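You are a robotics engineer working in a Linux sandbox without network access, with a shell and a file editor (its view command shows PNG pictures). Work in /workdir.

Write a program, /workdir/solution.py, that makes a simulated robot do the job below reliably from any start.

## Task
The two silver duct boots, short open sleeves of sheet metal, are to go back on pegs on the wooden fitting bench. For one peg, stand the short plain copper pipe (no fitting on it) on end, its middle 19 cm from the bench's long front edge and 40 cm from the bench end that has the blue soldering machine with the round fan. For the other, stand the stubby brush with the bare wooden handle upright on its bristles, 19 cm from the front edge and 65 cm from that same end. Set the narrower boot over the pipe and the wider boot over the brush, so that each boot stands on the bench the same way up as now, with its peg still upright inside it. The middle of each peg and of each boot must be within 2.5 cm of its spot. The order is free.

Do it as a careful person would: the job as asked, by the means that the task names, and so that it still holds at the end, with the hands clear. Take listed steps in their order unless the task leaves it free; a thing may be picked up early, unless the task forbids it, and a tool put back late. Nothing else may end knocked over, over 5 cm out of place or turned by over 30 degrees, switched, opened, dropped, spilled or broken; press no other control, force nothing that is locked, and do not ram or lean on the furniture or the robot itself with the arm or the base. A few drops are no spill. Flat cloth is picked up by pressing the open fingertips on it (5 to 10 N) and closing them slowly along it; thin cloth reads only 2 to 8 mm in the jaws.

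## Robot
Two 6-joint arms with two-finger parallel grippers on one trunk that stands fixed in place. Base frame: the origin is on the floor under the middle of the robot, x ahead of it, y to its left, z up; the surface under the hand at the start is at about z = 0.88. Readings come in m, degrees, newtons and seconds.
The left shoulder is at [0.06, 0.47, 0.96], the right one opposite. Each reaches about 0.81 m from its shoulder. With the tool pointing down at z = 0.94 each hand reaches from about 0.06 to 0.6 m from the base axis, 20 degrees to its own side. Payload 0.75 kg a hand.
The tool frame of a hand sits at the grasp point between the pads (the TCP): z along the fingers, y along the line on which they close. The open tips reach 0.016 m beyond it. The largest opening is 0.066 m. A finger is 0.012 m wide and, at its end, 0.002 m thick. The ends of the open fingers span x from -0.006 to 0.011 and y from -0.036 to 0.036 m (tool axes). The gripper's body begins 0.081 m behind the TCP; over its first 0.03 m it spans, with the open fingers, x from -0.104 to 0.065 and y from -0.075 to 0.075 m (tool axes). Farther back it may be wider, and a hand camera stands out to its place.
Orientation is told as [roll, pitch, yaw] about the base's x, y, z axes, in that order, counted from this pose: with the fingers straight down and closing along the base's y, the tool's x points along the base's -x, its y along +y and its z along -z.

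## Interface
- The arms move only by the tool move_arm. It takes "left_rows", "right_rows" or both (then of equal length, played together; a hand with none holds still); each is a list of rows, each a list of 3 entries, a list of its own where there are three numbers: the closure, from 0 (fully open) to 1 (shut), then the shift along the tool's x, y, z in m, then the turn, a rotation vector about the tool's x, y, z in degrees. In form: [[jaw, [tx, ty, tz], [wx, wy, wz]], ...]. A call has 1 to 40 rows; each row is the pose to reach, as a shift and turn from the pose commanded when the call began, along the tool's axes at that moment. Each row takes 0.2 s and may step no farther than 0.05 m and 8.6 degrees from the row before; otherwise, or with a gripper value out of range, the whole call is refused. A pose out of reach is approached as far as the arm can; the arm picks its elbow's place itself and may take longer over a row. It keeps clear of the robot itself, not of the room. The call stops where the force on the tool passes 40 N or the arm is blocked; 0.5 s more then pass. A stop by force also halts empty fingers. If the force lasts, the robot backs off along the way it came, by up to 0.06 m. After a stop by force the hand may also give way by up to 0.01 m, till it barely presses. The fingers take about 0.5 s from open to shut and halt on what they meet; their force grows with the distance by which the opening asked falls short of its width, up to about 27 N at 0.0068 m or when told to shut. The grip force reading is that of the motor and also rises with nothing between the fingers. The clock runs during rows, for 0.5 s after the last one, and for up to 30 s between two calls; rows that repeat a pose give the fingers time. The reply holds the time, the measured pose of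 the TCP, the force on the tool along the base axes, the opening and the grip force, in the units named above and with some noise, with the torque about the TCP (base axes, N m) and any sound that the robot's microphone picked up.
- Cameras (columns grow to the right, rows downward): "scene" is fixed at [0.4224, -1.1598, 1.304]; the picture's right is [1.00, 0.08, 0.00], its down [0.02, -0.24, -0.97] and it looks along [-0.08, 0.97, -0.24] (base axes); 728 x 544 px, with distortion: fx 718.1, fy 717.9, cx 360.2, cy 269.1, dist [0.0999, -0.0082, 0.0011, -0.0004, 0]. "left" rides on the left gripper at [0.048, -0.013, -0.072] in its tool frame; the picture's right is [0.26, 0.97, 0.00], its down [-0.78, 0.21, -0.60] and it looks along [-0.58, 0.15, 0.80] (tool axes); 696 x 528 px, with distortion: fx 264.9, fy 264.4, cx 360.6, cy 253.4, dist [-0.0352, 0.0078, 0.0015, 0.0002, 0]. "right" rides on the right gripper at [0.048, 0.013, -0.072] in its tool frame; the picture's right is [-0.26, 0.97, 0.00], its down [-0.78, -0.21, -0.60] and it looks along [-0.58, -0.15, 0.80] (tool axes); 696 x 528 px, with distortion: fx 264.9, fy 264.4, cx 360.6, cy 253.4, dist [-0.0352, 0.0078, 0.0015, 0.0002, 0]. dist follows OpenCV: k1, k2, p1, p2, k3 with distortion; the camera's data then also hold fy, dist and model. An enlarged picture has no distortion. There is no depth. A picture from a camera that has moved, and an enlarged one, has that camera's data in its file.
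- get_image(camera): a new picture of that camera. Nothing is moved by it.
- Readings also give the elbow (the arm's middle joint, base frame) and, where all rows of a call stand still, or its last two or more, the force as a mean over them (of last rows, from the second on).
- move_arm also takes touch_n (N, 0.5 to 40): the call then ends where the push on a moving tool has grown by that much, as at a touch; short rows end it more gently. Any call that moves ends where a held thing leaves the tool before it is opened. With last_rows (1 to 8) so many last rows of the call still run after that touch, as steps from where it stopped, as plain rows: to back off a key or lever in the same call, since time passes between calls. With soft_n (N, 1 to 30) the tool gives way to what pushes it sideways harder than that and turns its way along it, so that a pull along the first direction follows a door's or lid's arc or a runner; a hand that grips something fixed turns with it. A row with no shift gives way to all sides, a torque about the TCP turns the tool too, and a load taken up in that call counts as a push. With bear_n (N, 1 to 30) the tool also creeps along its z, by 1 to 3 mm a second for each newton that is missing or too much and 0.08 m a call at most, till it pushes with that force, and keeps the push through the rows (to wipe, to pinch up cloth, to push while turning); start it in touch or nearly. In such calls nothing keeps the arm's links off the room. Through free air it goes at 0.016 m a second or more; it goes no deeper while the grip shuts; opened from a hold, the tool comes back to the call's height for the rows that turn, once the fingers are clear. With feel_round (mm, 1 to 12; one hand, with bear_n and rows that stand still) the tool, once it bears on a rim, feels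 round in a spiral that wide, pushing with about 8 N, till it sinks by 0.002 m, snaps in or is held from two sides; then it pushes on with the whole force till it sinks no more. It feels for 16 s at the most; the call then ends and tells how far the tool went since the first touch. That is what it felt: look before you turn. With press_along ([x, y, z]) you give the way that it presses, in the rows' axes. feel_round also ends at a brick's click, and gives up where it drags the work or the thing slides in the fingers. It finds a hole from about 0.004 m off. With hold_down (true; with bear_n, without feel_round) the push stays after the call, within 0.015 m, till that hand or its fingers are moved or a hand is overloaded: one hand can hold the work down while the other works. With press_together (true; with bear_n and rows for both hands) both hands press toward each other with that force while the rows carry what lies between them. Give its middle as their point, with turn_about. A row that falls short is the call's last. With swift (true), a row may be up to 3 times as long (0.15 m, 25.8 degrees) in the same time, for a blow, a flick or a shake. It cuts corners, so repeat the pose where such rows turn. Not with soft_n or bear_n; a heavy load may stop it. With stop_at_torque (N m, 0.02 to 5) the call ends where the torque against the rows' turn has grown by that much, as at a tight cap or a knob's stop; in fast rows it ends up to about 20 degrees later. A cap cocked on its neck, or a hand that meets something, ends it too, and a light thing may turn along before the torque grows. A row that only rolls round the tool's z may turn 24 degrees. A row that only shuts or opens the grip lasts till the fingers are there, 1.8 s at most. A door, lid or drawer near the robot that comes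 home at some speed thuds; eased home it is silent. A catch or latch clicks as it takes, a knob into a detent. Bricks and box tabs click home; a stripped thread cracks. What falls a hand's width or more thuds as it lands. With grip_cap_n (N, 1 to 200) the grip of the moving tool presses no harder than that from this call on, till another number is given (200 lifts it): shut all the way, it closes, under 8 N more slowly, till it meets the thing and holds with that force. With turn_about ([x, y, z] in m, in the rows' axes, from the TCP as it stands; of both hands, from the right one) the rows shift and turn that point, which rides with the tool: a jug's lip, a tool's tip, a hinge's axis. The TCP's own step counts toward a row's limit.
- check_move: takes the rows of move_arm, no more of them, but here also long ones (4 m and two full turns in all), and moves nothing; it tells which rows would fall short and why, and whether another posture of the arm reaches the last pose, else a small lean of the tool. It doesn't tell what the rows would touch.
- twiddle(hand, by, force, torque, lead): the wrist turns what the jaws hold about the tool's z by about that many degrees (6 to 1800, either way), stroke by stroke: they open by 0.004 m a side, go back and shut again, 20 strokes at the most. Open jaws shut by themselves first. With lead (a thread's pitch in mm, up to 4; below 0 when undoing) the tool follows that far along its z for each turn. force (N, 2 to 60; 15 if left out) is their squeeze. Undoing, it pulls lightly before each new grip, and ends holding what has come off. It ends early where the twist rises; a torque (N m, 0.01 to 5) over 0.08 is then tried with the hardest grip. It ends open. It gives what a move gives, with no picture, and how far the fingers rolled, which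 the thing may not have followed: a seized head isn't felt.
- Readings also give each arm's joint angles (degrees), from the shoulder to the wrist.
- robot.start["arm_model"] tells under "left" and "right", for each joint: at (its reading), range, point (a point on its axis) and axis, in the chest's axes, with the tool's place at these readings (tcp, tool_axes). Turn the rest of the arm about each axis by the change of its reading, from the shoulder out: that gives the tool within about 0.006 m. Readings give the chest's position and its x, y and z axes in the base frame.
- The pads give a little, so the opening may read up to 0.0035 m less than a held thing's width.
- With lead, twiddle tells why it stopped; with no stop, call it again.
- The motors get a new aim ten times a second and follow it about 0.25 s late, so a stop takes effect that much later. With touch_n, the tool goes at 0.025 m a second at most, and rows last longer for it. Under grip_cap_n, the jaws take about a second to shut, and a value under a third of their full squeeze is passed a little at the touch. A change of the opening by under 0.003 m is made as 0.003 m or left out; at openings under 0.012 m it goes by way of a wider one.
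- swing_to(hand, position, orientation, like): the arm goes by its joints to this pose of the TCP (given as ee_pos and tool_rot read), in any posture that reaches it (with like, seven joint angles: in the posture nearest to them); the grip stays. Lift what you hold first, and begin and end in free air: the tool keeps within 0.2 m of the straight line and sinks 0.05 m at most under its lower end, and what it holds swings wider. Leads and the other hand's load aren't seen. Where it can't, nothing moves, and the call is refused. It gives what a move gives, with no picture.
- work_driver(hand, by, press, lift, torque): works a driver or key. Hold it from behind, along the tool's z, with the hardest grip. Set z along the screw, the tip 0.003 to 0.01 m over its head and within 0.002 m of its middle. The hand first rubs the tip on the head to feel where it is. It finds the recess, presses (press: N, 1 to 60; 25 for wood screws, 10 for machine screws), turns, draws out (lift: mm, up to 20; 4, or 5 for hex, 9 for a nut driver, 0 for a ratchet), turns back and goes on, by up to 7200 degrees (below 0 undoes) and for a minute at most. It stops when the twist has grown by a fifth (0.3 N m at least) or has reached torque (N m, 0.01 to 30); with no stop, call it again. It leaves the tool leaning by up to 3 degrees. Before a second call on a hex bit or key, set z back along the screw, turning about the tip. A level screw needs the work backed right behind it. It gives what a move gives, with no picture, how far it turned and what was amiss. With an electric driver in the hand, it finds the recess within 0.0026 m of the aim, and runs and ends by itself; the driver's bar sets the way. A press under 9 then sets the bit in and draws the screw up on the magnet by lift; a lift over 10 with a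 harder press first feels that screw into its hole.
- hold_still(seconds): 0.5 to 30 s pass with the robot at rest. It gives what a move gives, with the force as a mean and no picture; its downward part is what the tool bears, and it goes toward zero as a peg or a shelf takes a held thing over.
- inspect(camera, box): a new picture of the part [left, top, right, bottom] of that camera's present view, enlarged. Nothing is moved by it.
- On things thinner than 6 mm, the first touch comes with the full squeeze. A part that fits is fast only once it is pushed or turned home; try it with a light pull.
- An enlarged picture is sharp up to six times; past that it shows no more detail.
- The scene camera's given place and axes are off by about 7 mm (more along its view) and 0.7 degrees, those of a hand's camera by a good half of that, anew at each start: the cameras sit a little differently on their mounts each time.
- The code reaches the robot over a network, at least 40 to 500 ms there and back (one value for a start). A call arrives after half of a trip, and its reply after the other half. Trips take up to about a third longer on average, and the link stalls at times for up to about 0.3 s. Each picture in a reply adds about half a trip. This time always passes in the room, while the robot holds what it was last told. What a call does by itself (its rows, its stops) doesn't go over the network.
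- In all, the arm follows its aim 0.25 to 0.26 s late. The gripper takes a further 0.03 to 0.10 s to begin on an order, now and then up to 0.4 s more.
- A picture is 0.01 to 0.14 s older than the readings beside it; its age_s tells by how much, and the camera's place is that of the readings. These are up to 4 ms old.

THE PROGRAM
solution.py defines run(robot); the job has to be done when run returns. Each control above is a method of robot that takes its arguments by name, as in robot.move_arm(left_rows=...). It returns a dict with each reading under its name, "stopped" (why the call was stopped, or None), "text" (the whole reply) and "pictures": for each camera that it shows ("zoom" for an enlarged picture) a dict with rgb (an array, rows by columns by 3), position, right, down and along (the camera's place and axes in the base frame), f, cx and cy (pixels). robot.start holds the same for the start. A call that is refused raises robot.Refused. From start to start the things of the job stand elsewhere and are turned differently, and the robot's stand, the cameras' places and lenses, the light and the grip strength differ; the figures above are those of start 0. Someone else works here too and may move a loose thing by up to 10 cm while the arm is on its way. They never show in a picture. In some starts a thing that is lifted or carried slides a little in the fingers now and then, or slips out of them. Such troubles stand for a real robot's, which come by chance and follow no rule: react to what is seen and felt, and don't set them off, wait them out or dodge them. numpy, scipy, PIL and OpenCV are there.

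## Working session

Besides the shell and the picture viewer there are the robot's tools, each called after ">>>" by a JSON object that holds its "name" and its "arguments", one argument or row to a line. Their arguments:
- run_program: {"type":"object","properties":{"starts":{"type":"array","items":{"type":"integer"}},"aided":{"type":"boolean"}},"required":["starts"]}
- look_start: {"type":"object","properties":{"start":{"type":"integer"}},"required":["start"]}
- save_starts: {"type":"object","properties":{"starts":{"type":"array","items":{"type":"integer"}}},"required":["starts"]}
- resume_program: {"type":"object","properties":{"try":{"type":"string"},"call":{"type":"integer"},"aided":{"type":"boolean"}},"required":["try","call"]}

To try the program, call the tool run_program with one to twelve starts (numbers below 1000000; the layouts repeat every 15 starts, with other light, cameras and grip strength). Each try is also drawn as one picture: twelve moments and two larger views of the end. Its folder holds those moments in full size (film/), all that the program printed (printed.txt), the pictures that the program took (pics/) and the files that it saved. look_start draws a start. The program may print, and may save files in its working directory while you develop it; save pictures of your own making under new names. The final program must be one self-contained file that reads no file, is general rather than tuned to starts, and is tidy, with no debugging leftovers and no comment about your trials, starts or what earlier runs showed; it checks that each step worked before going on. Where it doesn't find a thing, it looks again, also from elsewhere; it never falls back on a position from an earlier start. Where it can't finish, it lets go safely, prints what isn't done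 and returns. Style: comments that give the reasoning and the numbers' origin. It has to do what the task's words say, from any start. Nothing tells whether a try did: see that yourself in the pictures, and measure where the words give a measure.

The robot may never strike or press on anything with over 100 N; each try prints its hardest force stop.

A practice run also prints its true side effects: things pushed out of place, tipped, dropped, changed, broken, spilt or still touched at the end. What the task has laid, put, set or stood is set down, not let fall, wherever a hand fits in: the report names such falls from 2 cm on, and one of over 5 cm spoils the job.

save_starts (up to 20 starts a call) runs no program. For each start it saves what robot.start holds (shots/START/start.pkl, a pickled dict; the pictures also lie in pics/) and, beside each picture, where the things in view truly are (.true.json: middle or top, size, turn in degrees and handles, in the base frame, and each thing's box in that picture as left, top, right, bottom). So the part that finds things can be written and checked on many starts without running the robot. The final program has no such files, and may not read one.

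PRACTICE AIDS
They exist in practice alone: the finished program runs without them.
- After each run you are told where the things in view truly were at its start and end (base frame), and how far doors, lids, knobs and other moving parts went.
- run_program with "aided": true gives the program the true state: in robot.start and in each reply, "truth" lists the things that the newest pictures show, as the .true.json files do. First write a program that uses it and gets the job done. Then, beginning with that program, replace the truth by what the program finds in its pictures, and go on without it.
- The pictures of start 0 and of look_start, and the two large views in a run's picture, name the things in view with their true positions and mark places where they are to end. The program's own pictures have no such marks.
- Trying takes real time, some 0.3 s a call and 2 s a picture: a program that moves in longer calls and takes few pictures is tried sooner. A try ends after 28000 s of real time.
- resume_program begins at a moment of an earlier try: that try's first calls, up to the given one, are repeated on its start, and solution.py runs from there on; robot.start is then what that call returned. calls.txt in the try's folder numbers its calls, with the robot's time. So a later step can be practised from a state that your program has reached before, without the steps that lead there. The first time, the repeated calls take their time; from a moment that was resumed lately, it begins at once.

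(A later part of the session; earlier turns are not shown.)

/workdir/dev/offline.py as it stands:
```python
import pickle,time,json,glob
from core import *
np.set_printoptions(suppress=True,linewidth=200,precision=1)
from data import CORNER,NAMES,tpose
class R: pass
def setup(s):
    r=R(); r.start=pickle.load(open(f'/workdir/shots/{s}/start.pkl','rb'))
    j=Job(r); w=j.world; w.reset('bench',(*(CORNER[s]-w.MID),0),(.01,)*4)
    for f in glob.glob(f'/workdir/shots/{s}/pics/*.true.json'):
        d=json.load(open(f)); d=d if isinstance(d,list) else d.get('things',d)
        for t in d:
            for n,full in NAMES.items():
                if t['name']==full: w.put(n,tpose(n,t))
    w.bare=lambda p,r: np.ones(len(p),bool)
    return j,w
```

```bash
cd /workdir/dev; cat src/6_plan.py
```

```text
# ---------------------------------------------------------------------------------------------- planning

PAD = .007          # things are gripped this far beyond the TCP, midway along the pads
HOVER = .045        # the last look before a grip, with the fingertips still clear of the thing
HIGH = .1           # the first look, from where a thing that was moved by 10 cm is still in view
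WALL_RELEASE = .015     # the opening that frees a boot's wall; a wider one would bring a finger near the peg
DETOUR = 4          # the cost of one move more; about that of passing a thing at 7 mm twice
Move = namedtuple("Move", "cost name goals arm tool held opening")


def closeness(points, things, level):
    """A cost for points that come within 25 mm of a thing or the bench; under 6 mm (twice our error) is barred."""
    gaps = np.array([points[..., 2].min(-1) - level] + [gap(points, name, pose) for name, pose in things.items()])
    return (shortfall(gaps, .025, .012) + BARRED * (gaps < .006)).sum(0)


def crowding(tools, opening, things, level, gripped=None):
    """The cost of hand poses for what they come near. The fingers may near the bench and the gripped thing."""
    others = {name: pose for name, pose in things.items() if name != gripped}
    # The body keeps 2 cm more from the bench, for the low clutter there that is not modelled.
    return (closeness(apply(tools, HAND_BODY), things, level + .02)
            + closeness(apply(tools, fingers(opening).reshape(-1, 3)), others, -1 if gripped else level))


def grips(name, pose):
    """Kinds of grip on a thing: a cost, and the tool's poses in the thing's frame, from every side that is open."""
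    def at(point, lean, yaws):
        return turn(UP, yaws), backed(tool_pose(point, 0, lean), PAD)

    everywhere = np.arange(0, 360, 15)
    if name in WALL:        # by the wall, 16 mm under the rim; the hand may lean along the wall to gain reach
        kinds = [(-lean / 50, *at((0, side * WALL[name], .074), lean, everywhere))
                 for lean in (0, -15, -30, -45) for side in (1, -1)]
    elif tilt(pose) < 45:   # near the top, so that it hangs steadily
        kinds = [(-lean / 100, *at((0, 0, HEIGHT[name] - .024), lean, everywhere)) for lean in (0, -15, -30, -40, -50)]
    else:
        # A lying peg is taken from above, a little over its middle, with the hand leaning toward the peg's top:
        # once the peg is upright the hand then slopes down to it, clear of the bench. Turned half round, the
        # hand has its camera on the side of the peg's top, and sees less of the foot.
        down = np.degrees(np.arctan2(-pose[2, 1], -pose[2, 0]))
        kinds = [(abs(lean - 65) / 30 + 10 * (height - .06) + half,
                  *at((0, 0, height), lean if half else -lean, [down + 180 * half]))
                 for lean in (60, 65, 70, 80, 90) for half in (0, 1) for height in (.06, .07)]
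    return np.array([cost for cost, _, _ in kinds]), np.array([frame(spins) @ tool for _, spins, tool in kinds])


def pegs_under(name, things, place):
    """The pegs that a thing would stand round at a place."""
    return {peg for peg in BOOT_OF.keys() & things.keys()
            if name in WALL and level_distance(middle(peg, things[peg]), place) < GIRTH[name]}


def lift_for(name, things, *places):
    """How high a thing is lifted at places: a boot with a peg in the way clears it by 25 mm, all else stays low."""
    return .025 + max((HEIGHT[peg] for place in places for peg in pegs_under(name, things, place)), default=.02)


def placings(arm, name, held, goals, things):
    """The tool poses that bring a held thing to some poses, which differ by its own spin alone, and their costs."""
    tools = goals @ inv(held)[..., None, :, :]
    place, level = middle(name, goals[0]), arm.world.level
    if name == "narrow":        # 5 mm toward the hand, to make room between the peg and the finger inside
        tools[..., :2, 3] += .005 * unit(tools[..., :2, 3] - place[:2])
    others = {n: pose for n, pose in things.items() if n != name}
    lift = lift_for(name, others, place)
    cost = sum(arm.kinematics.strain(t) for t in (tools, raised(tools, lift), backed(tools, HOVER)))
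    cost += crowding(tools, WALL_RELEASE if name in WALL else FULL_OPENING, {**others, name: goals[0]}, level, name)
    if name in WALL:            # its own peg belongs inside it
        others = {n: pose for n, pose in others.items()
                  if n != PEG_OF[name] or level_distance(middle(n, pose), place) > .025}
    return tools, cost + closeness(apply(goals[0], hull(name)), others, -1)


def best_move(arms, name, goals, things, failed):
    """The arm and grip that take a thing up and bring it to a goal at the least cost; failed grips cost more."""
    poses, moves, level = [things[name]], [], arms[0].world.level
    if name == "pipe" and tilt(poses[0]) > 45:      # either end of the pipe will do as its foot
        poses.append(poses[0] @ frame(turn(AHEAD, 180), UP * HEIGHT[name]))
    lift = lift_for(name, things, middle(name, poses[0]))
    for pose in poses:
        base, ways = grips(name, pose)
        tools, held = pose @ ways, inv(ways)
        base = base[:, None] + sum(2 * (far < .015) * (angle < 40) for far, angle in (apart(tools, t) for t in failed))
        placed = {arm: placings(arm, name, held[:, 0], goals, things) for arm in arms}      # the same from any side
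        for opening, extra in ((.03, 0), (WALL_RELEASE, 2)) if name in WALL else ((FULL_OPENING, 0), (.05, 1)):
            near = base + extra + sum(crowding(t, opening, things, level, name) for t in (tools, backed(tools, HOVER)))
            for arm, (ends, at_end) in placed.items():
                # Short ways, and a last joint near the middle of its range, are preferred a little.
                q = arm.kinematics.solve(tools)
                way = np.abs(arm.kinematics.solve(ends)[:, None] - q[:, :, None]).max(-1) / 150
                cost = near + (at_end[:, None] + way).min(-1) + np.abs(q[..., 5]) / 200
                cost += sum(arm.kinematics.strain(t) for t in (tools, raised(tools, lift), backed(tools, HIGH)))
                best = np.unravel_index(np.argmin(cost), cost.shape)
                moves.append(Move(cost[best], name, goals, arm, tools[best], held[best], opening))
    return min(moves, key=lambda move: move.cost)


def vantage(arms, point, yaw):
    """An arm and a pose that point the fingers at a point, which puts it amid the picture's unobstructed half."""
    lean, swing = lattice(np.arange(0, 41, 5), np.arange(-90, 91, 15)).T
    tools = backed(frame(turn(UP, yaw + swing) @ turn(LEFT, -lean) @ TOOL_DOWN, point), .26)
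    costs = np.array([arm.kinematics.strain(tools) + lean / 10 + np.abs(swing) / 60
                      + level_distance(arm.kinematics.shoulder, point) for arm in arms])
    which, best = np.unravel_index(np.argmin(costs), costs.shape)
    return arms[which], tools[best]
```

```bash
cd /workdir/dev; cat src/7_job.py; cat t_plan.py
```

```text
# ----------------------------------------------------------------------------------------------- the job

ALLOWED = .025      # from the task
GOOD = .019         # a thing seen farther off is moved again; the rest is kept for the error of seeing
CENTRED = .01       # asked of a peg at first, since its error carries over to its boot
# Openings that show a sound grip: the thing's thickness, less the 3.5 mm that the pads give, or more if it is askew.
WIDTHS = {"pipe": (.02, .033), "brush": (.017, .035), "narrow": (.0012, .011), "wide": (.0012, .011)}


class Job:
    def __init__(self, robot):
        self.world = World()
        self.arms = [Arm(robot, side, self.world) for side in ("right", "left")]
        self.busy = list(self.arms)     # the arms that are out over the work
        self.moved = []                 # the names of the things set down so far
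        self.failed = []                # the tool poses of grips that came to nothing

    def park(self, arm):
        """High, in front of its own shoulder: out of the other arm's way and clear of the work."""
        side = np.sign(arm.kinematics.shoulder[1])
        arm.jaw = 0.0
        arm.travel(tool_pose((.3, .42 * side, self.world.level + .28), yaw=-25 * side))

    def use(self, arm=None):
        for other in self.busy:
            if other is not arm:
                self.park(other)
        self.busy = [arm] if arm else []

    def survey(self, near=None):
        """Looks till the bench's edges and all four things are known: near a place first, then all over."""
        world = self.world

        def row(x, *ys):
            return [np.array([x, y, world.level]) for y in ys]

        # One picture covers 20 cm ahead by 60 cm across; the front row also shows the edges.
        places = row(.32, -.18) + row(.35, -.42) + row(.43, -.3) + row(.32, .1) + row(.43, .2)
        views = list(zip(places, (0, 60, 0, 0, 0)))     # a turned hand tells the wrist's errors from the rest
        least = len(views) if near is None else 0
        views += [(place, yaw) for yaw in (25, -25) for place in row(.32, .35, -.05, -.5) + row(.5, -.35, 0, .3)]
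        if near is not None:
            views = [(near, yaw) for yaw in (0, 50, -50)] + views
        for count, (place, yaw) in enumerate(views, 1):
            arm, tool = vantage(self.arms, place, yaw)
            self.use(arm)
            arm.jaw = 0.0
            arm.travel(tool)
            arm.look()
            if count >= least and min(world.edges_seen) >= 2 and not world.missing:
                return

    def confirm(self, name):
        """Looks afresh at a thing and at the peg in it, and searches for whatever is then unaccounted for."""
        self.world.missing |= {name} | {peg for peg in BOOT_OF if self.world.boot_round(peg) == name}
        self.survey(self.world.place(name))

    def in_place(self, name, within=GOOD):
        world = self.world
        if name in world.missing or world.lying.get(name, True):
            return False
        if name in WALL and not (self.in_place(PEG_OF[name], within) and world.boot_round(PEG_OF[name]) == name):
            return False
        return level_distance(world.place(name), world.spot(name)) < within

    def undone(self):
        loose = [peg for peg in BOOT_OF if not self.world.boot_round(peg) and self.moved.count(peg) < 2]
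        return [name for name in ORDER if not self.in_place(name, CENTRED if name in loose else GOOD)]

    def free_places(self, name, start):
        """Bare places about 8 cm apart, nearest first, with a hand's room round both spots and the other things."""
        world = self.world
        places = world.on_bench(np.arange(GIRTH[name] + .03, .3, .02), np.arange(GIRTH[name] + .03, 1, .02))
        room = [level_distance(places, world.spot(boot)) - GIRTH[boot] for boot in WALL]
        room += [gap(places[:, None] + .01 * UP, other, pose) for other, pose in world.things.items() if other != name]
        places = places[(np.min(room, 0) > GIRTH[name] + .07) & world.bare(places, GIRTH[name] + .015)]
        chosen = []
        for place in places[np.argsort(level_distance(places, start))]:
            if all(level_distance(place, other) > .075 for other in chosen):
                chosen.append(place)
        return chosen

    def plan(self, name):
        """The next move toward putting a thing in its place.

        Where the direct move is cramped or out of reach, that thing or one in its way is first put aside.
        """
        world, things = self.world, self.world.things

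        def best(thing, goals, among=things):
            return best_move(self.arms, thing, goals, among, self.failed)

        def asides(thing):
            options = [standing(place) for place in self.free_places(thing, world.place(thing))[:6]]
            if world.lying[thing]:      # a peg that lies with its top away from the robot is first turned round
                options += [nudged(thing, things[thing], np.r_[0, 0, 0, angle * UP])[None]
                            for angle in np.radians([-120, -70, 70, 120])]
            return [move for move in (best(thing, goals) for goals in options) if move.cost < BARRED]

        if min(world.edges_seen) == 0:
            raise Trouble("could not find the bench's edges")
        plans = []
        for lost in world.missing:
            if lost not in BOOT_OF or world.boot_round(lost) in world.missing | {None}:
                raise Trouble(f"could not find {WORDS[lost]}")
            # A peg that has tipped against its boot fits no resting pose; it lies down once the boot is off.
            plans += [(move.cost, move) for move in asides(world.boot_round(lost))]
        if not world.missing:
            # A boot goes midway between its spot and its peg.
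            goals = standing((world.spot(name) + world.place(PEG_OF[name])) / 2 if name in WALL else world.spot(name))
            direct = best(name, goals)
            plans = [(direct.cost, direct)] * bool(direct.cost < BARRED)
            if direct.cost > 2 * DETOUR:
                plans += [(DETOUR + move.cost + best(name, goals, {**things, name: move.goals[0]}).cost, move)
                          for move in asides(name)]
                for other in things.keys() - {name, PEG_OF.get(name)}:
                    then = best(name, goals, {n: pose for n, pose in things.items() if n != other}).cost
                    if then + DETOUR < direct.cost:
                        plans += [(DETOUR + move.cost + then, move) for move in asides(other)]
        if not plans:
            raise Trouble(f"found no safe way to move {WORDS[name]}")
        return min(plans, key=lambda plan: plan[0])[1]

    def look_out(self, arm, planned):
        """Looks, and breaks off if a thing is no longer where the move was planned for. Returns the things seen."""
        seen = arm.look()
        for name in seen & planned.keys():
            if apart(self.world.pose(name), planned[name])[0] > .015:
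                raise Trouble(f"{WORDS[name]} has been moved")
        return seen

    def take(self, move):
        """Nears a thing in two stages with a look at each, grips it and checks the grip."""
        name, arm, world = move.name, move.arm, self.world
        planned = world.things

        def tool():
            return world.pose(name) @ inv(planned[name]) @ move.tool

        self.use(arm)
        arm.jaw = 0.0
        arm.travel(backed(tool(), HIGH))
        self.look_out(arm, planned)
        if name not in world.missing:
            arm.reach(backed(tool(), HOVER))
        if name in world.missing or name not in self.look_out(arm, planned):
            raise Trouble(f"{WORDS[name]} is not where it was")
        arm.set_opening(move.opening)
        arm.line(backed(tool(), .015), step=.01)
        arm.reach(tool(), step=.005)
        if apart(arm.pose, tool())[0] > .009:
            raise Trouble(f"the fingers did not get round {WORDS[name]}")
        held = inv(arm.pose) @ tool() @ move.held
        arm.set_opening(0)
        if not WIDTHS[name][0] < arm.opening < WIDTHS[name][1]:
            arm.set_opening(move.opening)
            raise Trouble(f"the grip on {WORDS[name]} failed")
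        arm.load, arm.held = name, held
        del world.lying[name]

    def set_down(self, arm, goals):
        """Carries the load over its goal and sets it down there, minding how it sits in the fingers on the way."""
        name, world = arm.load, self.world
        planned = world.things
        foot, place = arm.carried[name][:3, 3], middle(name, goals[0])
        lift = lift_for(name, planned, foot, place)
        arm.reach(raised(arm.pose, max(world.level + lift - foot[2], 0)), step=.012, within=.01)
        self.look_out(arm, planned)
        tools, cost = placings(arm, name, arm.held, goals, planned)
        cost += np.abs(arm.kinematics.solve(tools) - arm.q).max(-1) / 150
        if cost.min() >= BARRED:
            raise Trouble(f"there is no room to set {WORDS[name]} down")
        goal = tools[np.argmin(cost)] @ arm.held

        def over(height):
            return raised(goal, height) @ inv(arm.held)

        arm.travel(over(lift))
        for height in (lift, .07, .015) if lift > .07 else (lift, .015):
            arm.reach(over(height), step=.012)
            self.look_out(arm, planned)
            if pegs_under(name, planned, place) & world.missing:
                raise Trouble(f"the peg is gone from under {WORDS[name]}")
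            if not arm.is_at(over(height)):
                arm.reach(over(height))
        arm.touch_down(over(0))
        arm.look()
        if apart(arm.carried[name], goal)[1] > 8:       # the pipe would topple at 14 degrees
            raise Trouble(f"{WORDS[name]} does not stand straight")
        self.moved.append(name)
        arm.let_go()

    def recover(self, arm, goals):
        """After trouble: sets what the hand still holds on its goal or a free place, and brings the hand clear."""
        if arm.load:
            again = [goals] if arm.load not in WALL or self.in_place(PEG_OF[arm.load]) else []
            aside = [standing(place) for place in self.free_places(arm.load, arm.carried[arm.load][:3, 3])[:3]]
            for option in again + aside:
                if arm.load and attempt(self.set_down, arm, option):
                    return
        if arm.load:        # as it hangs, then, straight down
            lowest = apply(arm.carried[arm.load], hull(arm.load))[:, 2].min()
            attempt(arm.touch_down, raised(arm.pose, self.world.level - lowest))
        attempt(arm.let_go if arm.load else arm.withdraw)

    def carry_out(self, move):
        if not (attempt(self.take, move) and attempt(self.set_down, move.arm, move.goals)):
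            self.failed.append(move.tool)
            self.recover(move.arm, move.goals)
        self.confirm(move.name)

    def step(self):
        """Makes the next move; once none is left, looks at both pairs again, since either may have been disturbed."""
        if self.world.missing or not min(self.world.edges_seen):
            self.survey()
        if self.undone():
            self.carry_out(self.plan(self.undone()[0]))
        if not self.undone():
            for boot in WALL:
                self.confirm(boot)


def attempt(action, *arguments):
    """Whether an action came off without trouble."""
    try:
        action(*arguments)
    except Trouble as trouble:
        print("Trouble:", trouble)
        return False
    return True


def run(robot):
    job = Job(robot)
    setbacks = 0
    for _ in range(16):         # four moves do the job if all goes well
        setbacks = 0 if attempt(job.step) else setbacks + 1
        if setbacks == 3 or not job.undone():
            break
    attempt(job.use)
    for name in ORDER:
        if not job.in_place(name, ALLOWED):
            goal = f"over {WORDS[PEG_OF[name]]}" if name in WALL else "upright"
            print(f"Not done: {WORDS[name]} does not stand {goal} on its spot.")
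from offline import *
import sys
def solve(j,w):
    out=[]
    while j.undone() and len(out)<10:
        try: m=j.plan(j.undone()[0])
        except Trouble as t: return out+['FAIL '+str(t)]
        g=m.goals[0]; out.append(f'{m.name}:{m.arm.side[0]}{m.cost:.1f}'+('~' if len(m.goals)==1 else '' if level_distance(g[:3,3],w.spot(m.name))<.02 else '*')); w.put(m.name,g); j.moved.append(m.name)
    return out+(['FAIL loop'] if j.undone() else [])
rng=np.random.default_rng(int(sys.argv[1])); N=int(sys.argv[2]); bad=0; lens=[]
for k in range(N):
    s=k%15; j,w=setup(s); w.missing=set(); w.edges_seen=[2,2]
    w.bare=lambda p,r: ~((apply(inv(w.bench()),p)[:,0]>.325-r)&(apply(inv(w.bench()),p)[:,1]>.64-r))
    for n in rng.choice(ORDER,rng.integers(1,3),replace=False):
        for _ in range(99):
            a=rng.uniform(0,7); p=w.place(n)+rng.uniform(.03,.1)*np.array([np.cos(a),np.sin(a),0])
            if n in BOOT_OF and rng.random()<.4: p=p-w.place(n)+w.spot(n)
            P=resting(n,p,np.array(rng.uniform(0,7)) if n=='pipe' or n=='brush' and rng.random()<.7 else None)
            if p[0]>w.bench()[0,3]+min(GIRTH[n]+.03,.06) and all(gap(apply(P,hull(n)),o,Q)>.005 and gap(apply(Q,hull(o)),n,P)>.005 for o,Q in w.things.items() if o!=n): w.put(n,P); break
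    st={n:np.r_[w.part(n)[:2],np.degrees(w.part(n)[2])/1000 if w.lying[n] else np.nan]*1000//1 for n in ORDER}
    out=solve(j,w); lens.append(len(out))
    if 'FAIL' in out[-1] or len(out)>6 or max(float(o.split(':')[1][1:].strip('*~')) for o in out)>8: bad+='FAIL' in out[-1]; print(s,*out,*([st] if 'FAIL' in out[-1] else []),flush=True)
print('bad',bad,'of',N,np.bincount(lens))
```

```bash
cd /workdir/dev; cat src/3_vision.py
```

```text
# ------------------------------------------------------------------------------------------------ seeing

DIRECTIONS = 12     # lines are sorted by direction in steps of 15 degrees
Trace = namedtuple("Trace", "places pixels normals stripe seen shown")
Fit = namedtuple("Fit", "pose merit quality share tints")


def disc(radius):
    return cv2.getStructuringElement(cv2.MORPH_ELLIPSE, (2 * radius + 1,) * 2)


def batches(poses):
    """Many poses are rated in parts, to keep the arrays small."""
    return np.array_split(poses, len(poses) // 500 + 1)


def direction_of(normals):
    return np.round(np.arctan2(normals[..., 1], normals[..., 0]) * DIRECTIONS / np.pi).astype(int) % DIRECTIONS


def spread_of(shift, lean, height=None, swing=None):
    """How far a pose may be off: shifts along the base axes, then turns about them (given in degrees)."""
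    return np.array([shift, shift, height or shift, *np.radians([lean, lean, swing or lean])])


class View:
    """One picture of a hand's camera, freed of distortion, with its colours classed and its lines sorted.

    Colours are logarithms taken against the bench's wood in the same picture, which cancels exposure and cast.
    The owner sets `pose` (the camera's best known pose) and `things` (what may hide something else).
    """

    def __init__(self, picture, tool, opening):
        self.pose = given_frame([picture[k] for k in ("right", "down", "along")], picture["position"])
        self.mount = inv(tool) @ self.pose
        self.things = {}
        self.f, self.centre = np.array([picture["f"], picture["fy"]]), np.array([picture["cx"], picture["cy"]])
        self.size = np.array(picture["rgb"].shape[1::-1])
        lens = np.array([[self.f[0], 0, self.centre[0]], [0, self.f[1], self.centre[1]], [0, 0, 1]])
        maps = cv2.initUndistortRectifyMap(lens, np.array(picture["dist"]), None, lens, self.size, cv2.CV_32FC1)
        self.rgb = cv2.remap(picture["rgb"], *maps, cv2.INTER_CUBIC, borderMode=cv2.BORDER_REPLICATE)
        log = np.log(cv2.GaussianBlur(self.rgb.astype(np.float32), (0, 0), 1) + 20)     # 20 tames grain in the dark
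        colour = np.dstack([log.mean(2), log[..., 0] - log[..., 1], log[..., 1] - log[..., 2]])
        self.free = self._beside_fingers(colour[..., 0], opening)
        # Wood has a log(red / blue) of 0.3 to 0.5, steel and floor about 0; wood fills most of any picture.
        warm = self.free & (colour[..., 1] + colour[..., 2] > .22)
        wood = np.median(colour[warm if warm.any() else self.free], 0)
        light, red, yellow = np.moveaxis(colour - wood, 2, 0)
        # Against wood, copper is 0.2 to 0.4 redder, the brush's handle about 0.12, and steel 0.35 less warm.
        classes = {"copper": (red - .12) / .08, "handle": np.minimum(red - .02, .27 - red) / .05,
                   "steel": np.minimum((-red - yellow - .1) / .1, (light + .9) / .3)}
        self.classes = {kind: cv2.dilate(np.clip(c, 0, 1), disc(1)) for kind, c in classes.items()}
        self.wooden = (red + yellow > -.42 * wood[1:].sum()) & (light > -1) | (self.rgb[..., 0] > 249)
        self.lines = self._lines(colour * np.float32([1, 3, 2]), log[..., 2])
        self.lines_near = np.array([[cv2.dilate(m, disc(4)) for m in kind] for kind in self.lines])

    def _beside_fingers(self, light, opening):
        """The pixels clear of the fingers. Their outline may be 12 px off with the mount, so there darkness decides."""
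        hand = np.zeros(light.shape, np.uint8)
        for finger in fingers(opening):
            corners = np.clip(self.project(apply(inv(self.mount), finger)), -3000, 3000).astype(np.int32)
            cv2.fillConvexPoly(hand, cv2.convexHull(corners), 1)
        core, fringe = cv2.erode(hand, disc(12)) > 0, cv2.dilate(hand, disc(14)) > 0
        dark = light < np.percentile(light[core], 30) + .3
        free = cv2.dilate((core | fringe & dark).astype(np.uint8), disc(6)) == 0
        free[[0, 1, -2, -1]] = free[:, [0, 1, -2, -1]] = False      # what lies outside is looked up on the border
        return free

    def _lines(self, colour, blue):
        """Strengths from 0 to 1 of edges and of bright stripes, for each direction, thinned to their crests.

        They level off, so that a faint line all round a thing counts for more than a short glaring one.
        """
        gx, gy = (cv2.Sobel(colour, -1, *order, scale=1 / 8) for order in ((1, 0), (0, 1)))
        slopes = [cv2.GaussianBlur(p.sum(2), (0, 0), .7) for p in (gx * gx, gx * gy, gy * gy)]
        # A boot's rim stands out best in blue; it is 2 px wide from afar and 8 px in the hand.
        bends = [[cv2.Sobel(cv2.GaussianBlur(blue, (0, 0), blur), -1, *order, scale=-(blur + .4) / 4)
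                  for order in ((2, 0), (1, 1), (0, 2))] for blur in (.8, 2.8)]

        def toward(tensor, angle):
            c, s = np.float32([np.cos(angle), np.sin(angle)])
            return c * c * tensor[0] + 2 * c * s * tensor[1] + s * s * tensor[2]

        lines = np.zeros((2, DIRECTIONS) + blue.shape, np.float32)
        for k in range(DIRECTIONS):
            across, along = np.pi * k / DIRECTIONS + np.array([0, np.pi / 2])
            edge = np.sqrt(np.abs(toward(slopes, across))) - 1.5 * np.sqrt(np.abs(toward(slopes, along)))
            stripe = np.max([toward(b, across) - 2 * np.abs(toward(b, along)) for b in bends], 0)
            for kind, strength in enumerate(np.maximum([edge, stripe], 0)):
                crest = cv2.dilate(strength, np.ones((5, 5), np.uint8)) + 1e-6
                lines[kind, k] = strength / (strength + .015) * (strength / crest)**2 * self.free
        lines[1] = np.maximum(lines[1], .6 * lines[0])      # before glaring wood a rim is just an edge
        return lines

    def project(self, places):
        """Pixels of places in the camera's frame."""
        return self.centre + self.f * places[..., :2] / np.maximum(places[..., 2:], .005)

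    def index(self, pixels):
        p = np.clip(pixels + .5, 0, self.size - 1).astype(int)
        return p[..., 1], p[..., 0]

    def shows(self, places, but=None):
        """Which places (camera frame) lie in the picture, behind neither a finger nor a thing."""
        shown = self.free[self.index(self.project(places))] & (places[..., 2] > .02)
        for name, pose in self.things.items():
            if name != but:
                to_thing = inv(pose) @ self.pose
                shown &= ~screened(apply(to_thing, places), to_thing[:3, 3], name)
        return shown

    def trace(self, name, poses):
        """Where the outline of a thing would lie in the picture, for each pose."""
        to_camera = inv(self.pose) @ poses
        points, ways, stripe, seen = outline(name, inv(to_camera)[:, :3, 3])
        places = apply(to_camera, points)
        pixels = self.project(places)
        way = self.project(apply(to_camera, points + 1e-4 * ways)) - pixels
        return Trace(places, pixels, unit(way[..., ::-1] * [1, -1]), stripe, seen, seen & self.shows(places, name))

    def patches(self, name, poses):
        """For each of a thing's coloured patches at each pose: how many points have the colour, and how many show."""
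        to_camera = inv(self.pose) @ poses
        eyes = inv(to_camera)[:, None, :3, 3]
        for kind, r, heights, angles in PATCHES[name]:
            z, angle = lattice(heights, np.radians(angles)).T
            angle = angle + np.arctan2(eyes[..., 1], eyes[..., 0])
            points = around(r, angle, z)
            places = apply(to_camera, points)
            shown = ~screened(points, eyes, name) & self.shows(places, name)
            if kind != "steel":     # steel is looked for on ledges, the rest on flanks, which a grazing look misses
                shown &= np.sum(unit(eyes - points) * around(1, angle, 0), -1) > .12
            yield (self.classes[kind][self.index(self.project(places))] * shown).sum(1), shown.sum(1)

    def rate(self, name, poses, lines):
        """The merit of each pose, and its parts.

        These are the mean line strength (0.2 by chance), the share of the outline that is in view, and how well
        the colour of each patch agrees (0 to 1; 0.55 where too little of it shows to tell).
        """
        t = self.trace(name, poses)
        strength = lines[(t.stripe, direction_of(t.normals)) + self.index(t.pixels)]
        quality = (strength * t.shown).sum(1) / (t.shown.sum(1) + 1)
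        share = t.shown.sum(1) / (t.seen.sum(1) + 1)
        tints = np.stack([(right + 3 * .55) / (shown + 3) for right, shown in self.patches(name, poses)], 1)
        return (quality - .2 + .4 * np.minimum(tints.min(1) - .55, 0)) * np.sqrt(share), quality, share, tints

    def match(self, pixels, normals, stripe, reach):
        """How many pixels along its normal the best line lies from each point, and how strong it is."""
        steps = np.linspace(-reach, reach, 2 * min(reach, 8) + 1)
        at = self.index(pixels[..., None, :] + steps[:, None] * normals[..., None, :])
        strength = self.lines[(stripe[:, None], direction_of(normals)[..., None]) + at]
        strength = strength * np.exp(-(steps / reach)**2 / 1.5)
        weight = strength**4 + 1e-9
        return (weight * steps).sum(-1) / weight.sum(-1), strength.max(-1)

    def pull(self, name, poses, reach):
        """Weighted equations, slopes @ nudge = offsets, for the nudge that lays the outline on the lines."""
        t = self.trace(name, poses)
        offsets, strength = self.match(t.pixels, t.normals, t.stripe, reach)
        depth = np.maximum(t.places[..., 2:], .02)
        sideways = t.normals * self.f / depth
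        forward = -(sideways * t.places[..., :2]).sum(-1, keepdims=True) / depth
        by_shift = np.concatenate([sideways, forward], -1) @ self.pose[:3, :3].T
        by_turn = np.cross(apply(self.pose, t.places) - middle(name, poses)[:, None], by_shift)
        weight = strength * t.shown / (.6 * reach)
        return np.concatenate([by_shift, by_turn], -1) * weight[..., None], offsets * weight

    def find(self, name, homes, spread):
        """The best fit of a thing near any of some poses: thousands are tried roughly, the best pulled onto the lines."""
        rng = np.random.default_rng(0)
        homes = homes.reshape(-1, 4, 4)
        homes = homes[np.arange(max(2000, 5 * len(homes))) % len(homes)]
        by = rng.normal(size=(len(homes), 6)) * spread * .8
        merit = np.concatenate([self.rate(name, batch, self.lines_near)[0] for batch in batches(nudged(name, homes, by))])
        for keep, reaches in ((250, (10, 6, 4)), (30, (5, 3, 3, 2, 2))):
            best = np.argsort(-merit)[:keep]
            homes, by = homes[best], by[best]
            for reach in reaches:
                slopes, offsets = self.pull(name, nudged(name, homes, by), reach)
                across = np.swapaxes(slopes, 1, 2)
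                by = by + np.linalg.solve(across @ slopes + np.diag(spread**-2),
                                          across @ offsets[..., None] - (by / spread**2)[..., None])[..., 0]
            poses = nudged(name, homes, by)
            merit, *parts = self.rate(name, poses, self.lines)
            merit = merit - .004 * ((by / spread)**2).sum(1)
        best = np.argmax(merit)
        return Fit(poses[best], merit[best], *(part[best] for part in parts))

    def search(self, name, places, lying):
        """The best fit of a thing that stands, or lies, at one of many places on the bench; None if no colour fits."""
        high = places + UP * (.015 if lying else .8 * HEIGHT[name])
        # Seen from less than 35 degrees above, rings flatten to lines and match anything in the room behind.
        places = places[unit(self.pose[:3, 3] - high)[:, 2] > np.sin(np.radians(35))]
        headings = np.radians(np.arange(0, 180 if name == "pipe" else 360, 15)) if lying else None
        homes = resting(name, places[:, None], headings).reshape(-1, 4, 4)
        if not len(homes):
            return None
        right = np.concatenate([next(self.patches(name, batch))[0] for batch in batches(homes)])
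        homes = homes[np.argsort(-right)[:min(np.sum(right > .5), 1200)]]
        return self.find(name, homes, spread_of(.007, 3, .012, 7 if lying else 3)) if len(homes) else None

    def on_wood(self, name, pose):
        """Whether bare wood shows all round a lying peg, which tells it from the cables in their tray."""
        along = lattice([-1, 1], np.linspace(-.015, HEIGHT[name] + .015, 10))
        side = unit(np.cross(UP, pose[:3, 2])) * (GIRTH[name] + .012)
        places = apply(inv(self.pose), pose[:3, 3] + along @ np.array([side, pose[:3, 2]]))
        shown = self.shows(places, name)
        return np.sum(shown & self.wooden[self.index(self.project(places))]) > .75 * shown.sum()

    def bench_edge(self, inward, offsets, lengths, height):
        """Rays to both ends of the longest straight line that has wood on its inward side only, or None.

        The picture is read along a grid on the bench's plane: `offsets` along `inward`, `lengths` along the line.
        """
        along = np.abs(np.cross(UP, inward))

        def seen_at(offset, length):
            return apply(inv(self.pose), offset[..., None] * inward + length[..., None] * along + height * UP)

        offset, length = np.meshgrid(offsets, lengths, indexing="ij")
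        places = seen_at(offset, length)
        shown, wooden = self.shows(places), self.wooden[self.index(self.project(places))]
        step = shown & wooden
        for k in range(1, 7):
            step &= np.roll(shown & wooden, -k, 0) & np.roll(shown & ~wooden, k, 0)
        offset, length = offset[7:-7][step[7:-7]], length[7:-7][step[7:-7]]
        if not len(offset):
            return None
        slopes = np.arange(-.25, .25, .005)[:, None, None]      # the bench's turn and the camera's error: 14 degrees
        through = np.random.default_rng(0).integers(len(offset), size=(100, 1))
        on_line = np.abs(offset - offset[through] - slopes * (length - length[through])) < .004
        on_line = on_line.reshape(-1, len(offset))[np.argmax(on_line.sum(-1))]
        if on_line.sum() * (lengths[1] - lengths[0]) < .15:     # longer than the side of any loose thing
            return None
        offset, length = offset[on_line], length[on_line]
        pixels = self.project(seen_at(np.polyval(np.polyfit(length, offset, 1), length), length))
        ends = pixels[[np.argmin(length), np.argmax(length)]]
        normal = unit((ends[1] - ends[0])[::-1] * [1, -1])
        off, strength = self.match(pixels, np.tile(normal, (len(pixels), 1)), np.zeros(len(pixels), int), 3)
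        share = np.linalg.norm(pixels - ends[0], axis=1) / np.linalg.norm(ends[1] - ends[0])
        ends = ends + np.polyval(np.polyfit(share, off, 1, w=strength + .01), [0, 1])[:, None] * normal
        return unit(np.column_stack([(ends - self.centre) / self.f, [1, 1]]))
```

```bash
cd /workdir/dev; cat src/4_world.py src/5_arm.py
```

```text
# ----------------------------------------------------------------------------------------- what is known

class World:
    """A Kalman filter over both arms' errors, the bench and the things that rest on it.

    An arm's readings are off mainly by a fixed amount in each joint, and its camera by a fixed amount on its
    mount. What these leave unexplained (`play`) is estimated afresh for each picture, and holds till the next.
    """
    SIZES = {**{(side, part): 6 for side in ("left", "right") for part in ("joints", "mount", "play")},
             "bench": 4,                            # its two edges' offsets from MID, its height and its turn
             **{name: 3 for name in ORDER}}         # the middle's x and y, and the heading if it lies
    JOINT_ERRORS = (1.0, .7, .7, 2.0, 1.2, 2.5)     # degrees; at the hand they add up to the stated 2 to 6
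    MOUNT_ERRORS = spread_of(.003, .3)
    PLAY = spread_of(.001, .2)
    MID = np.array([.35, -.2, 0])       # the bench turns about a point amid the work, which keeps its edges apart
    GATE = 30       # chi-square beyond which a sighting of up to six numbers contradicts what is known
    CELL = .008     # a grid on the bench's plane, over the strip in the arms' reach; a fit's spread bridges a cell
    XS, YS = np.arange(.15, .66, CELL), np.arange(-.7, .6, CELL)

    def __init__(self):
        ends = np.cumsum(list(self.SIZES.values()))
        self.slot = {key: slice(end - size, end) for (key, size), end in zip(self.SIZES.items(), ends)}
        self.x, self.cov = np.zeros(ends[-1]), np.eye(ends[-1])
        for side in ("left", "right"):
            self.reset((side, "joints"), 0, self.JOINT_ERRORS)
            self.reset((side, "mount"), 0, self.MOUNT_ERRORS)
            self.reset((side, "play"), 0, self.PLAY)
        # Only the bench's height is given; its edges may be anywhere in reach till they are seen.
        self.reset("bench", (0, 0, .88, 0), (1, 1, .004, .1))
        self.edges_seen = [0, 0]        # agreeing sightings of the front edge and of the end
        self.lying = {}                 # for each thing that has a place on the bench: does it lie?
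        self.missing = set(ORDER)       # things to look for; their last place still counts as taken
        self.shown, self.wooden = np.zeros((2, len(self.XS), len(self.YS)))     # how often a cell was seen, and as wood

    def reset(self, key, mean, spread):
        s = self.slot[key]
        self.x[s], self.cov[s], self.cov[:, s] = mean, 0, 0
        self.cov[s, s] = np.diag(np.square(spread))

    def update(self, misfit):
        """Takes in a sighting, given as its misfit (in standard deviations) for a state, unless it contradicts."""
        root = np.linalg.cholesky(self.cov)
        best = least_squares(lambda u: np.r_[u, misfit(self.x + root @ u)], np.zeros(len(self.x)), max_nfev=6)
        if 2 * best.cost > self.GATE:
            return False
        self.x, self.cov = self.x + root @ best.x, root @ inv(best.jac.T @ best.jac) @ root.T
        return True

    def part(self, key, x=None):
        return (self.x if x is None else x)[self.slot[key]]

    def error(self, side, part, x=None):
        by = self.part((side, part), x)
        return frame(rotation(by[3:]), by[:3])

    def tool(self, arm, x=None):
        joints = arm.q + self.part((arm.side, "joints"), x)
        return arm.kinematics.forward(joints) @ self.error(arm.side, "play", x)

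    def camera(self, arm, view, x=None):
        return self.tool(arm, x) @ view.mount @ self.error(arm.side, "mount", x)

    def bench(self, x=None):
        """Origin at the corner by the soldering machine (on the robot's right), x inward, y along the front edge."""
        state = self.part("bench", x)
        return frame(rotation(state[3] * UP), self.MID) @ frame(pos=state[:3])

    def on_bench(self, from_front, from_end):
        return apply(self.bench(), lattice(from_front, from_end, 0))

    @property
    def level(self):
        return self.part("bench")[2]

    def spot(self, name):
        return self.on_bench(*SPOT[name])[0]

    def pose(self, name, x=None):
        state = self.part(name, x)
        return resting(name, np.r_[state[:2], self.part("bench", x)[2]], state[2] if self.lying[name] else None)

    def place(self, name):
        return np.r_[self.part(name)[:2], self.level]

    @property
    def things(self):
        return {name: self.pose(name) for name in self.lying}

    def boot_round(self, peg):
        """The boot that a peg was last known to be in, or None."""
        return next((boot for boot in WALL if {boot, peg} <= self.lying.keys()
                     and level_distance(self.place(boot), self.place(peg)) < WALL[boot]), None)

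    def put(self, name, pose):
        """Notes where a thing is thought to be; so loosely that the next sighting alone decides."""
        self.lying[name] = bool(tilt(pose) > 45)
        self.reset(name, (*middle(name, pose)[:2], np.arctan2(pose[1, 2], pose[0, 2])), (.03, .03, .3))

    def observe(self, arm, view):
        """Learns what it can from a hand's new picture, and returns the names of the resting things seen."""
        self.reset((arm.side, "play"), 0, self.PLAY)

        def refresh():
            view.pose = self.camera(arm, view)
            view.things = {**{n: self.pose(n) for n in self.lying if n not in self.missing}, **arm.carried}

        refresh()
        self._see_edges(arm, view)
        seen = set()
        # Near things tell most about the camera, so they come first; but a boot before the peg that it half hides.
        for name in sorted(self.lying, key=lambda n: np.linalg.norm(self.place(n) - view.pose[:3, 3]) - GIRTH[n]):
            refresh()
            if self._see_again(arm, view, name):
                seen.add(name)
                self.missing.discard(name)
        for name in ("wide", "narrow", "pipe", "brush"):        # the plainest first, to explain their lines away
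            refresh()
            if name in self.missing and self._search(arm, view, name):
                seen.add(name)
                self.missing.discard(name)
        refresh()
        cells = apply(inv(view.pose), lattice(self.XS, self.YS, self.level)).reshape(self.shown.shape + (3,))
        shown = view.shows(cells)
        self.shown += shown
        self.wooden += shown & view.wooden[view.index(view.project(cells))]
        return seen

    @staticmethod
    def _surplus(name, fit):
        """By how much a fit's lines beat those of chance matches. The brush is wood on wood, so its are faint."""
        return fit.quality - (.3 if name == "brush" else .38) + min(fit.tints[0] - .45, 0)

    def _see_again(self, arm, view, name):
        """Looks for a thing where it was. It is missing only if it should be in plain view and nothing like it is."""
        pose = self.pose(name)
        far = np.linalg.norm(middle(name, pose) - view.pose[:3, 3])
        share = view.rate(name, pose[None], view.lines)[2][0]
        enough = .25 if name in WALL else .45       # a near boot fills more than the picture
        if share < enough or far > .55:
            return False
        fit = view.find(name, pose, spread_of(.005 + .02 * far, 3))
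        surplus = self._surplus(name, fit)
        if surplus > 0 and fit.share > .8 * enough:
            if self._see_thing(arm, view, name, fit) or surplus > .05 and self._adopt(arm, view, name, fit):
                return True
        if share > enough + .25 and far < .45 and (surplus < -.04 or surplus > .05 or fit.tints[0] < .6):
            self.missing.add(name)
        return False

    def _search(self, arm, view, name):
        places = lattice(self.XS, self.YS, self.level)
        if min(self.edges_seen):
            places = places[(apply(inv(self.bench()), places)[:, :2] > 0).all(1)]
        fits = [view.search(name, places, lying) for lying in ([False] if name in WALL else [False, True])]
        fits = [fit for fit in fits if fit and self._surplus(name, fit) > .03 and fit.share > .55
                and min(fit.tints) > .56 and (tilt(fit.pose) < 45 or view.on_wood(name, fit.pose))]
        return bool(fits) and self._adopt(arm, view, name, max(fits, key=lambda fit: fit.merit))

    def _adopt(self, arm, view, name, fit):
        """Takes a fit for the thing's new place, if it rests on the bench there."""
        before = self.x.copy(), self.cov.copy(), dict(self.lying)
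        self.put(name, fit.pose)
        if self._see_thing(arm, view, name, fit):
            return True
        self.x, self.cov, self.lying = before
        return False

    def _see_thing(self, arm, view, name, fit):
        slopes, offsets = view.pull(name, fit.pose[None], 2)
        q, r = np.linalg.qr(slopes[0] * .4)     # neighbouring points err alike, so each counts for less
        wanted = q.T @ offsets[0] * .4
        # The shapes are true to about 1 mm and a degree, and their size, which tells the distance, to 1.5 %.
        sight = np.r_[middle(name, fit.pose) - view.pose[:3, 3], 0, 0, 0]
        doubt = np.diag(spread_of(.001, 1)**2) + .015**2 * np.outer(sight, sight)
        weigh = inv(np.linalg.cholesky(np.eye(6) + r @ doubt @ r.T))

        def misfit(x):
            pose = view.pose @ inv(self.camera(arm, view, x)) @ self.pose(name, x)
            nudge = np.r_[middle(name, pose) - middle(name, fit.pose), np.cross(fit.pose[:3, 2], pose[:3, 2])]
            return weigh @ (r @ nudge - wanted)

        return self.update(misfit)

    def _see_edges(self, arm, view):
        grids = ((np.arange(.05, .45, .003), np.arange(-.8, .8, .005)),
                 (np.arange(-.9, -.3, .003), np.arange(.1, .7, .004)))
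        for k, inward in enumerate((AHEAD, LEFT)):
            eye = view.pose[:3, 3]
            rays = view.bench_edge(inward, *grids[k], self.level) if eye[2] > self.level + .15 else None
            if rays is None:
                continue
            # From outside an edge the bench's side shows as well, and could be taken for more of the top.
            sight = view.pose[:3, :3] @ rays.sum(0)
            if sight @ inward > -.05 * sight[2]:
                continue

            def misfit(x):
                bench, camera = self.bench(x), self.camera(arm, view, x)
                plane = unit(np.cross(bench[:3, 1 - k], bench[:3, 3] - camera[:3, 3]))
                return rays @ camera[:3, :3].T @ plane * view.f[0]      # in pixels, and good to about one

            self.edges_seen[k] += self.update(misfit)
            view.pose = self.camera(arm, view)

    def bare(self, places, radius):
        """Which places have plain wood all round them, as far as the pictures have shown."""
        kernel = disc(int(radius / self.CELL))
        mostly = self.wooden > self.shown / 2
        wood, other = (cv2.filter2D(np.float32(cells), -1, kernel / kernel.sum(), borderType=cv2.BORDER_CONSTANT)
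                       for cells in (mostly, (self.shown > 0) & ~mostly))
        cell = tuple(np.searchsorted(axis[:-1], places[:, k]) for k, axis in enumerate((self.XS, self.YS)))
        return (wood[cell] > .7) & (other[cell] < .03)

# ------------------------------------------------------------------------------------------------ moving

class Trouble(Exception):
    """A step did not work; the job looks again and tries anew."""


class Arm:
    """Moves one hand to true poses, allowing for the errors that the filter has found and for friction."""
    # Degrees by which friction keeps each joint behind its command; a little less than the readings show,
    # since falling short is safer than overshooting.
    FRICTION = np.array([.1, .7, .55, .15, .3, .1])

    def __init__(self, robot, side, world):
        self.robot, self.side, self.world = robot, side, world
        chest = given_frame(robot.start["chest axes"], robot.start["chest position"])
        self.kinematics = Kinematics(robot.start["arm_model"][side], chest)
        self.jaw, self.lead = 0.0, np.zeros(6)      # lead: how far each joint's command is ahead of the joint
        self.load, self.held = None, None           # the thing in the hand, and its pose in tool axes
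        self._read(robot.start)
        # However the hand is turned by the joints' errors, its fingertips are stated to be only millimetres off.
        world.update(lambda x: (world.tool(self, x) - self.reading)[:3, 3] / .005)

    def _read(self, reply):
        self.reading = tool_pose(reply[self.side + "_ee_pos"], *reply[self.side + "_tool_rot"])
        self.q = self.kinematics.solve(self.reading)
        self.opening = reply[self.side + "_grip_width"]

    @property
    def pose(self):
        return self.world.tool(self)

    @property
    def carried(self):
        return {self.load: self.pose @ self.held} if self.load else {}

    def unload(self):
        """Notes that the load is now somewhere under the hand, and has to be looked for."""
        name, self.load = self.load, None
        self.world.put(name, self.pose @ self.held)
        self.world.missing.add(name)
        return name

    def _send(self, steps):
        rows = [[self.jaw, s[:3, 3].tolist(), Rotation.from_matrix(s[:3, :3]).as_rotvec(degrees=True).tolist()]
                for s in steps]
        try:
            reply = self.robot.move_arm(**{self.side + "_rows": rows})
        except self.robot.Refused as refusal:
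            raise Trouble(f"the {self.side} arm refused a move: {refusal}") from refusal
        self._read(reply)
        # Fingers that have lost their load close up to 0; even a boot's wall keeps them 3 mm apart.
        if self.load and self.opening < (.0012 if self.load in WALL else .012):
            raise Trouble(f"{WORDS[self.unload()]} slipped out of the fingers")
        if reply["stopped"]:
            self.lead[:] = 0
            raise Trouble(f"the {self.side} arm was stopped: {reply['stopped']}")

    def follow(self, poses):
        """Goes through poses that lie at most 25 mm and 5 degrees apart, which leaves room for the lead."""
        forward = self.kinematics.forward
        path = self.kinematics.solve(poses @ inv(self.world.error(self.side, "play")))
        path = np.unwrap(np.vstack([self.q, path - self.world.part((self.side, "joints"))]), period=360, axis=0)
        leads = [self.lead]
        for step in np.diff(path, axis=0):      # a joint that turns round must first take up its friction
            change = np.sign(step) * np.minimum(5 * np.abs(step), 1)
            leads.append(np.clip(leads[-1] + change, -self.FRICTION, self.FRICTION))
        commands = path + leads
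        for k in range(0, len(poses), 40):
            self._send(inv(forward(commands[k])) @ forward(commands[k + 1:k + 41]))
        self.lead = np.clip((commands[-1] - self.q + 180) % 360 - 180, -self.FRICTION, self.FRICTION)

    def line(self, goal, step=.02):
        start = self.pose
        far, angle = apart(start, goal)
        share = np.linspace(0, 1, int(max(far / step, angle / 5)) + 3)[1:, None]
        swing = Rotation.from_matrix(start[:3, :3].T @ goal[:3, :3]).as_rotvec()
        self.follow(frame(start[:3, :3] @ rotation(share * swing), start[:3, 3] + share * (goal - start)[:3, 3]))

    def is_at(self, goal, within=.0045):
        """Sticking joints move in jerks of a few millimetres, so no more is asked."""
        far, angle = apart(self.pose, goal)
        return far < within and angle < 2

    def reach(self, goal, step=.02, within=.0045):
        """A straight move, aimed anew twice at most: more could pile up force against something in the way."""
        for _ in range(3):
            self.line(goal, step)
            if self.is_at(goal, within):
                break

    def travel(self, goal):
        """A long move by the joints, arched as high as it takes to keep hand and load clear of the things."""
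        share = np.linspace(0, 1, 121)
        start, end = self.kinematics.solve(np.array([self.pose, goal]))
        plain = self.kinematics.forward(start + share[:, None] * (end - start))
        arches = np.array([-.04, 0, .02, .04, .07, .1, .15])
        paths = raised(plain, arches[:, None] * np.minimum(1, 5 * np.minimum(share, 1 - share)))
        tried = paths[:, 3:-3:3]
        cost = self.kinematics.strain(tried) + crowding(tried, self.opening, self.world.things, self.world.level)
        if self.load:
            cost += closeness(apply(tried @ self.held, hull(self.load)), self.world.things, self.world.level)
        path = paths[np.argmin(cost.mean(1) + 5 * np.abs(arches))]
        far, angle = apart(path[:-1], path[1:])
        rows = np.cumsum(np.maximum(far / .02, angle / 4))
        self.follow(path[1 + np.minimum(np.searchsorted(rows, np.arange(1, rows[-1] + 1)), len(rows) - 1)])

    def set_opening(self, opening):
        self.jaw = 1 - opening / FULL_OPENING
        self._send(np.array([np.eye(4)] * 2))

    def touch_down(self, goal):
        """Lowers the load in 3 mm steps till the bench holds the hand up. Friction masks the force; the lag tells."""
        self.line(raised(goal, .007), step=.004)
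        aim, lead = self.reading[2, 3], self.lead
        while True:
            self._send(frame(pos=np.outer([-.0015, -.003], self.reading[2, :3])))
            aim -= .003
            lag, height = self.reading[2, 3] - aim, self.pose[2, 3] - goal[2, 3]
            self.lead = lead + self.kinematics.solve(raised(self.reading, -lag)) - self.q    # the next move takes it back
            # A sticking joint lags by up to 5 mm too, so more is asked the higher the hand stops.
            if height < -.007 or lag > .005 + max(height, 0) / 2:
                break
        if height > .015:
            raise Trouble(f"{WORDS[self.load]} does not come down on the bench")

    def let_go(self):
        self.set_opening(WALL_RELEASE if self.unload() in WALL else FULL_OPENING)
        self.withdraw()

    def withdraw(self):
        """Draws an empty hand out along its fingers, then up till it is 4 cm over the tallest thing."""
        clear = self.world.level + .15
        if self.pose[2, 3] < clear:
            self.line(backed(raised(self.pose, .005), HOVER), step=.008)
            self.line(raised(self.pose, max(clear - self.pose[2, 3], .01)))

    def look(self):
        """Takes a picture, measures how the load sits in the fingers, and returns the resting things seen."""
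        view = View(self.robot.get_image(camera=self.side)["pictures"][self.side], self.reading, self.opening)
        if self.load:
            view.pose = self.world.camera(self, view)
            view.things = self.world.things
            # A load mostly swings about the pads, a boot by 10 degrees as they flatten on its wall; it may slide too.
            pads = backed(self.pose, -PAD)
            swings = frame(rotation(np.random.default_rng(0).normal(size=(400, 3)) * np.radians(7)))
            homes = pads @ swings @ inv(pads) @ self.pose @ self.held
            fits = [view.find(self.load, self.pose @ self.held, spread_of(.003, 3)),
                    view.find(self.load, homes, spread_of(.007, 4))]
            fit = fits[int(fits[1].merit > fits[0].merit + .015)]
            if fit.quality > .3 and fit.share > .2:
                change = inv(self.pose @ self.held) @ fit.pose      # a spin about its own axis cannot be seen
                self.held = self.held @ frame(swung_to(change[:3, 2]), change[:3, 3])
        return self.world.observe(self, view)
```

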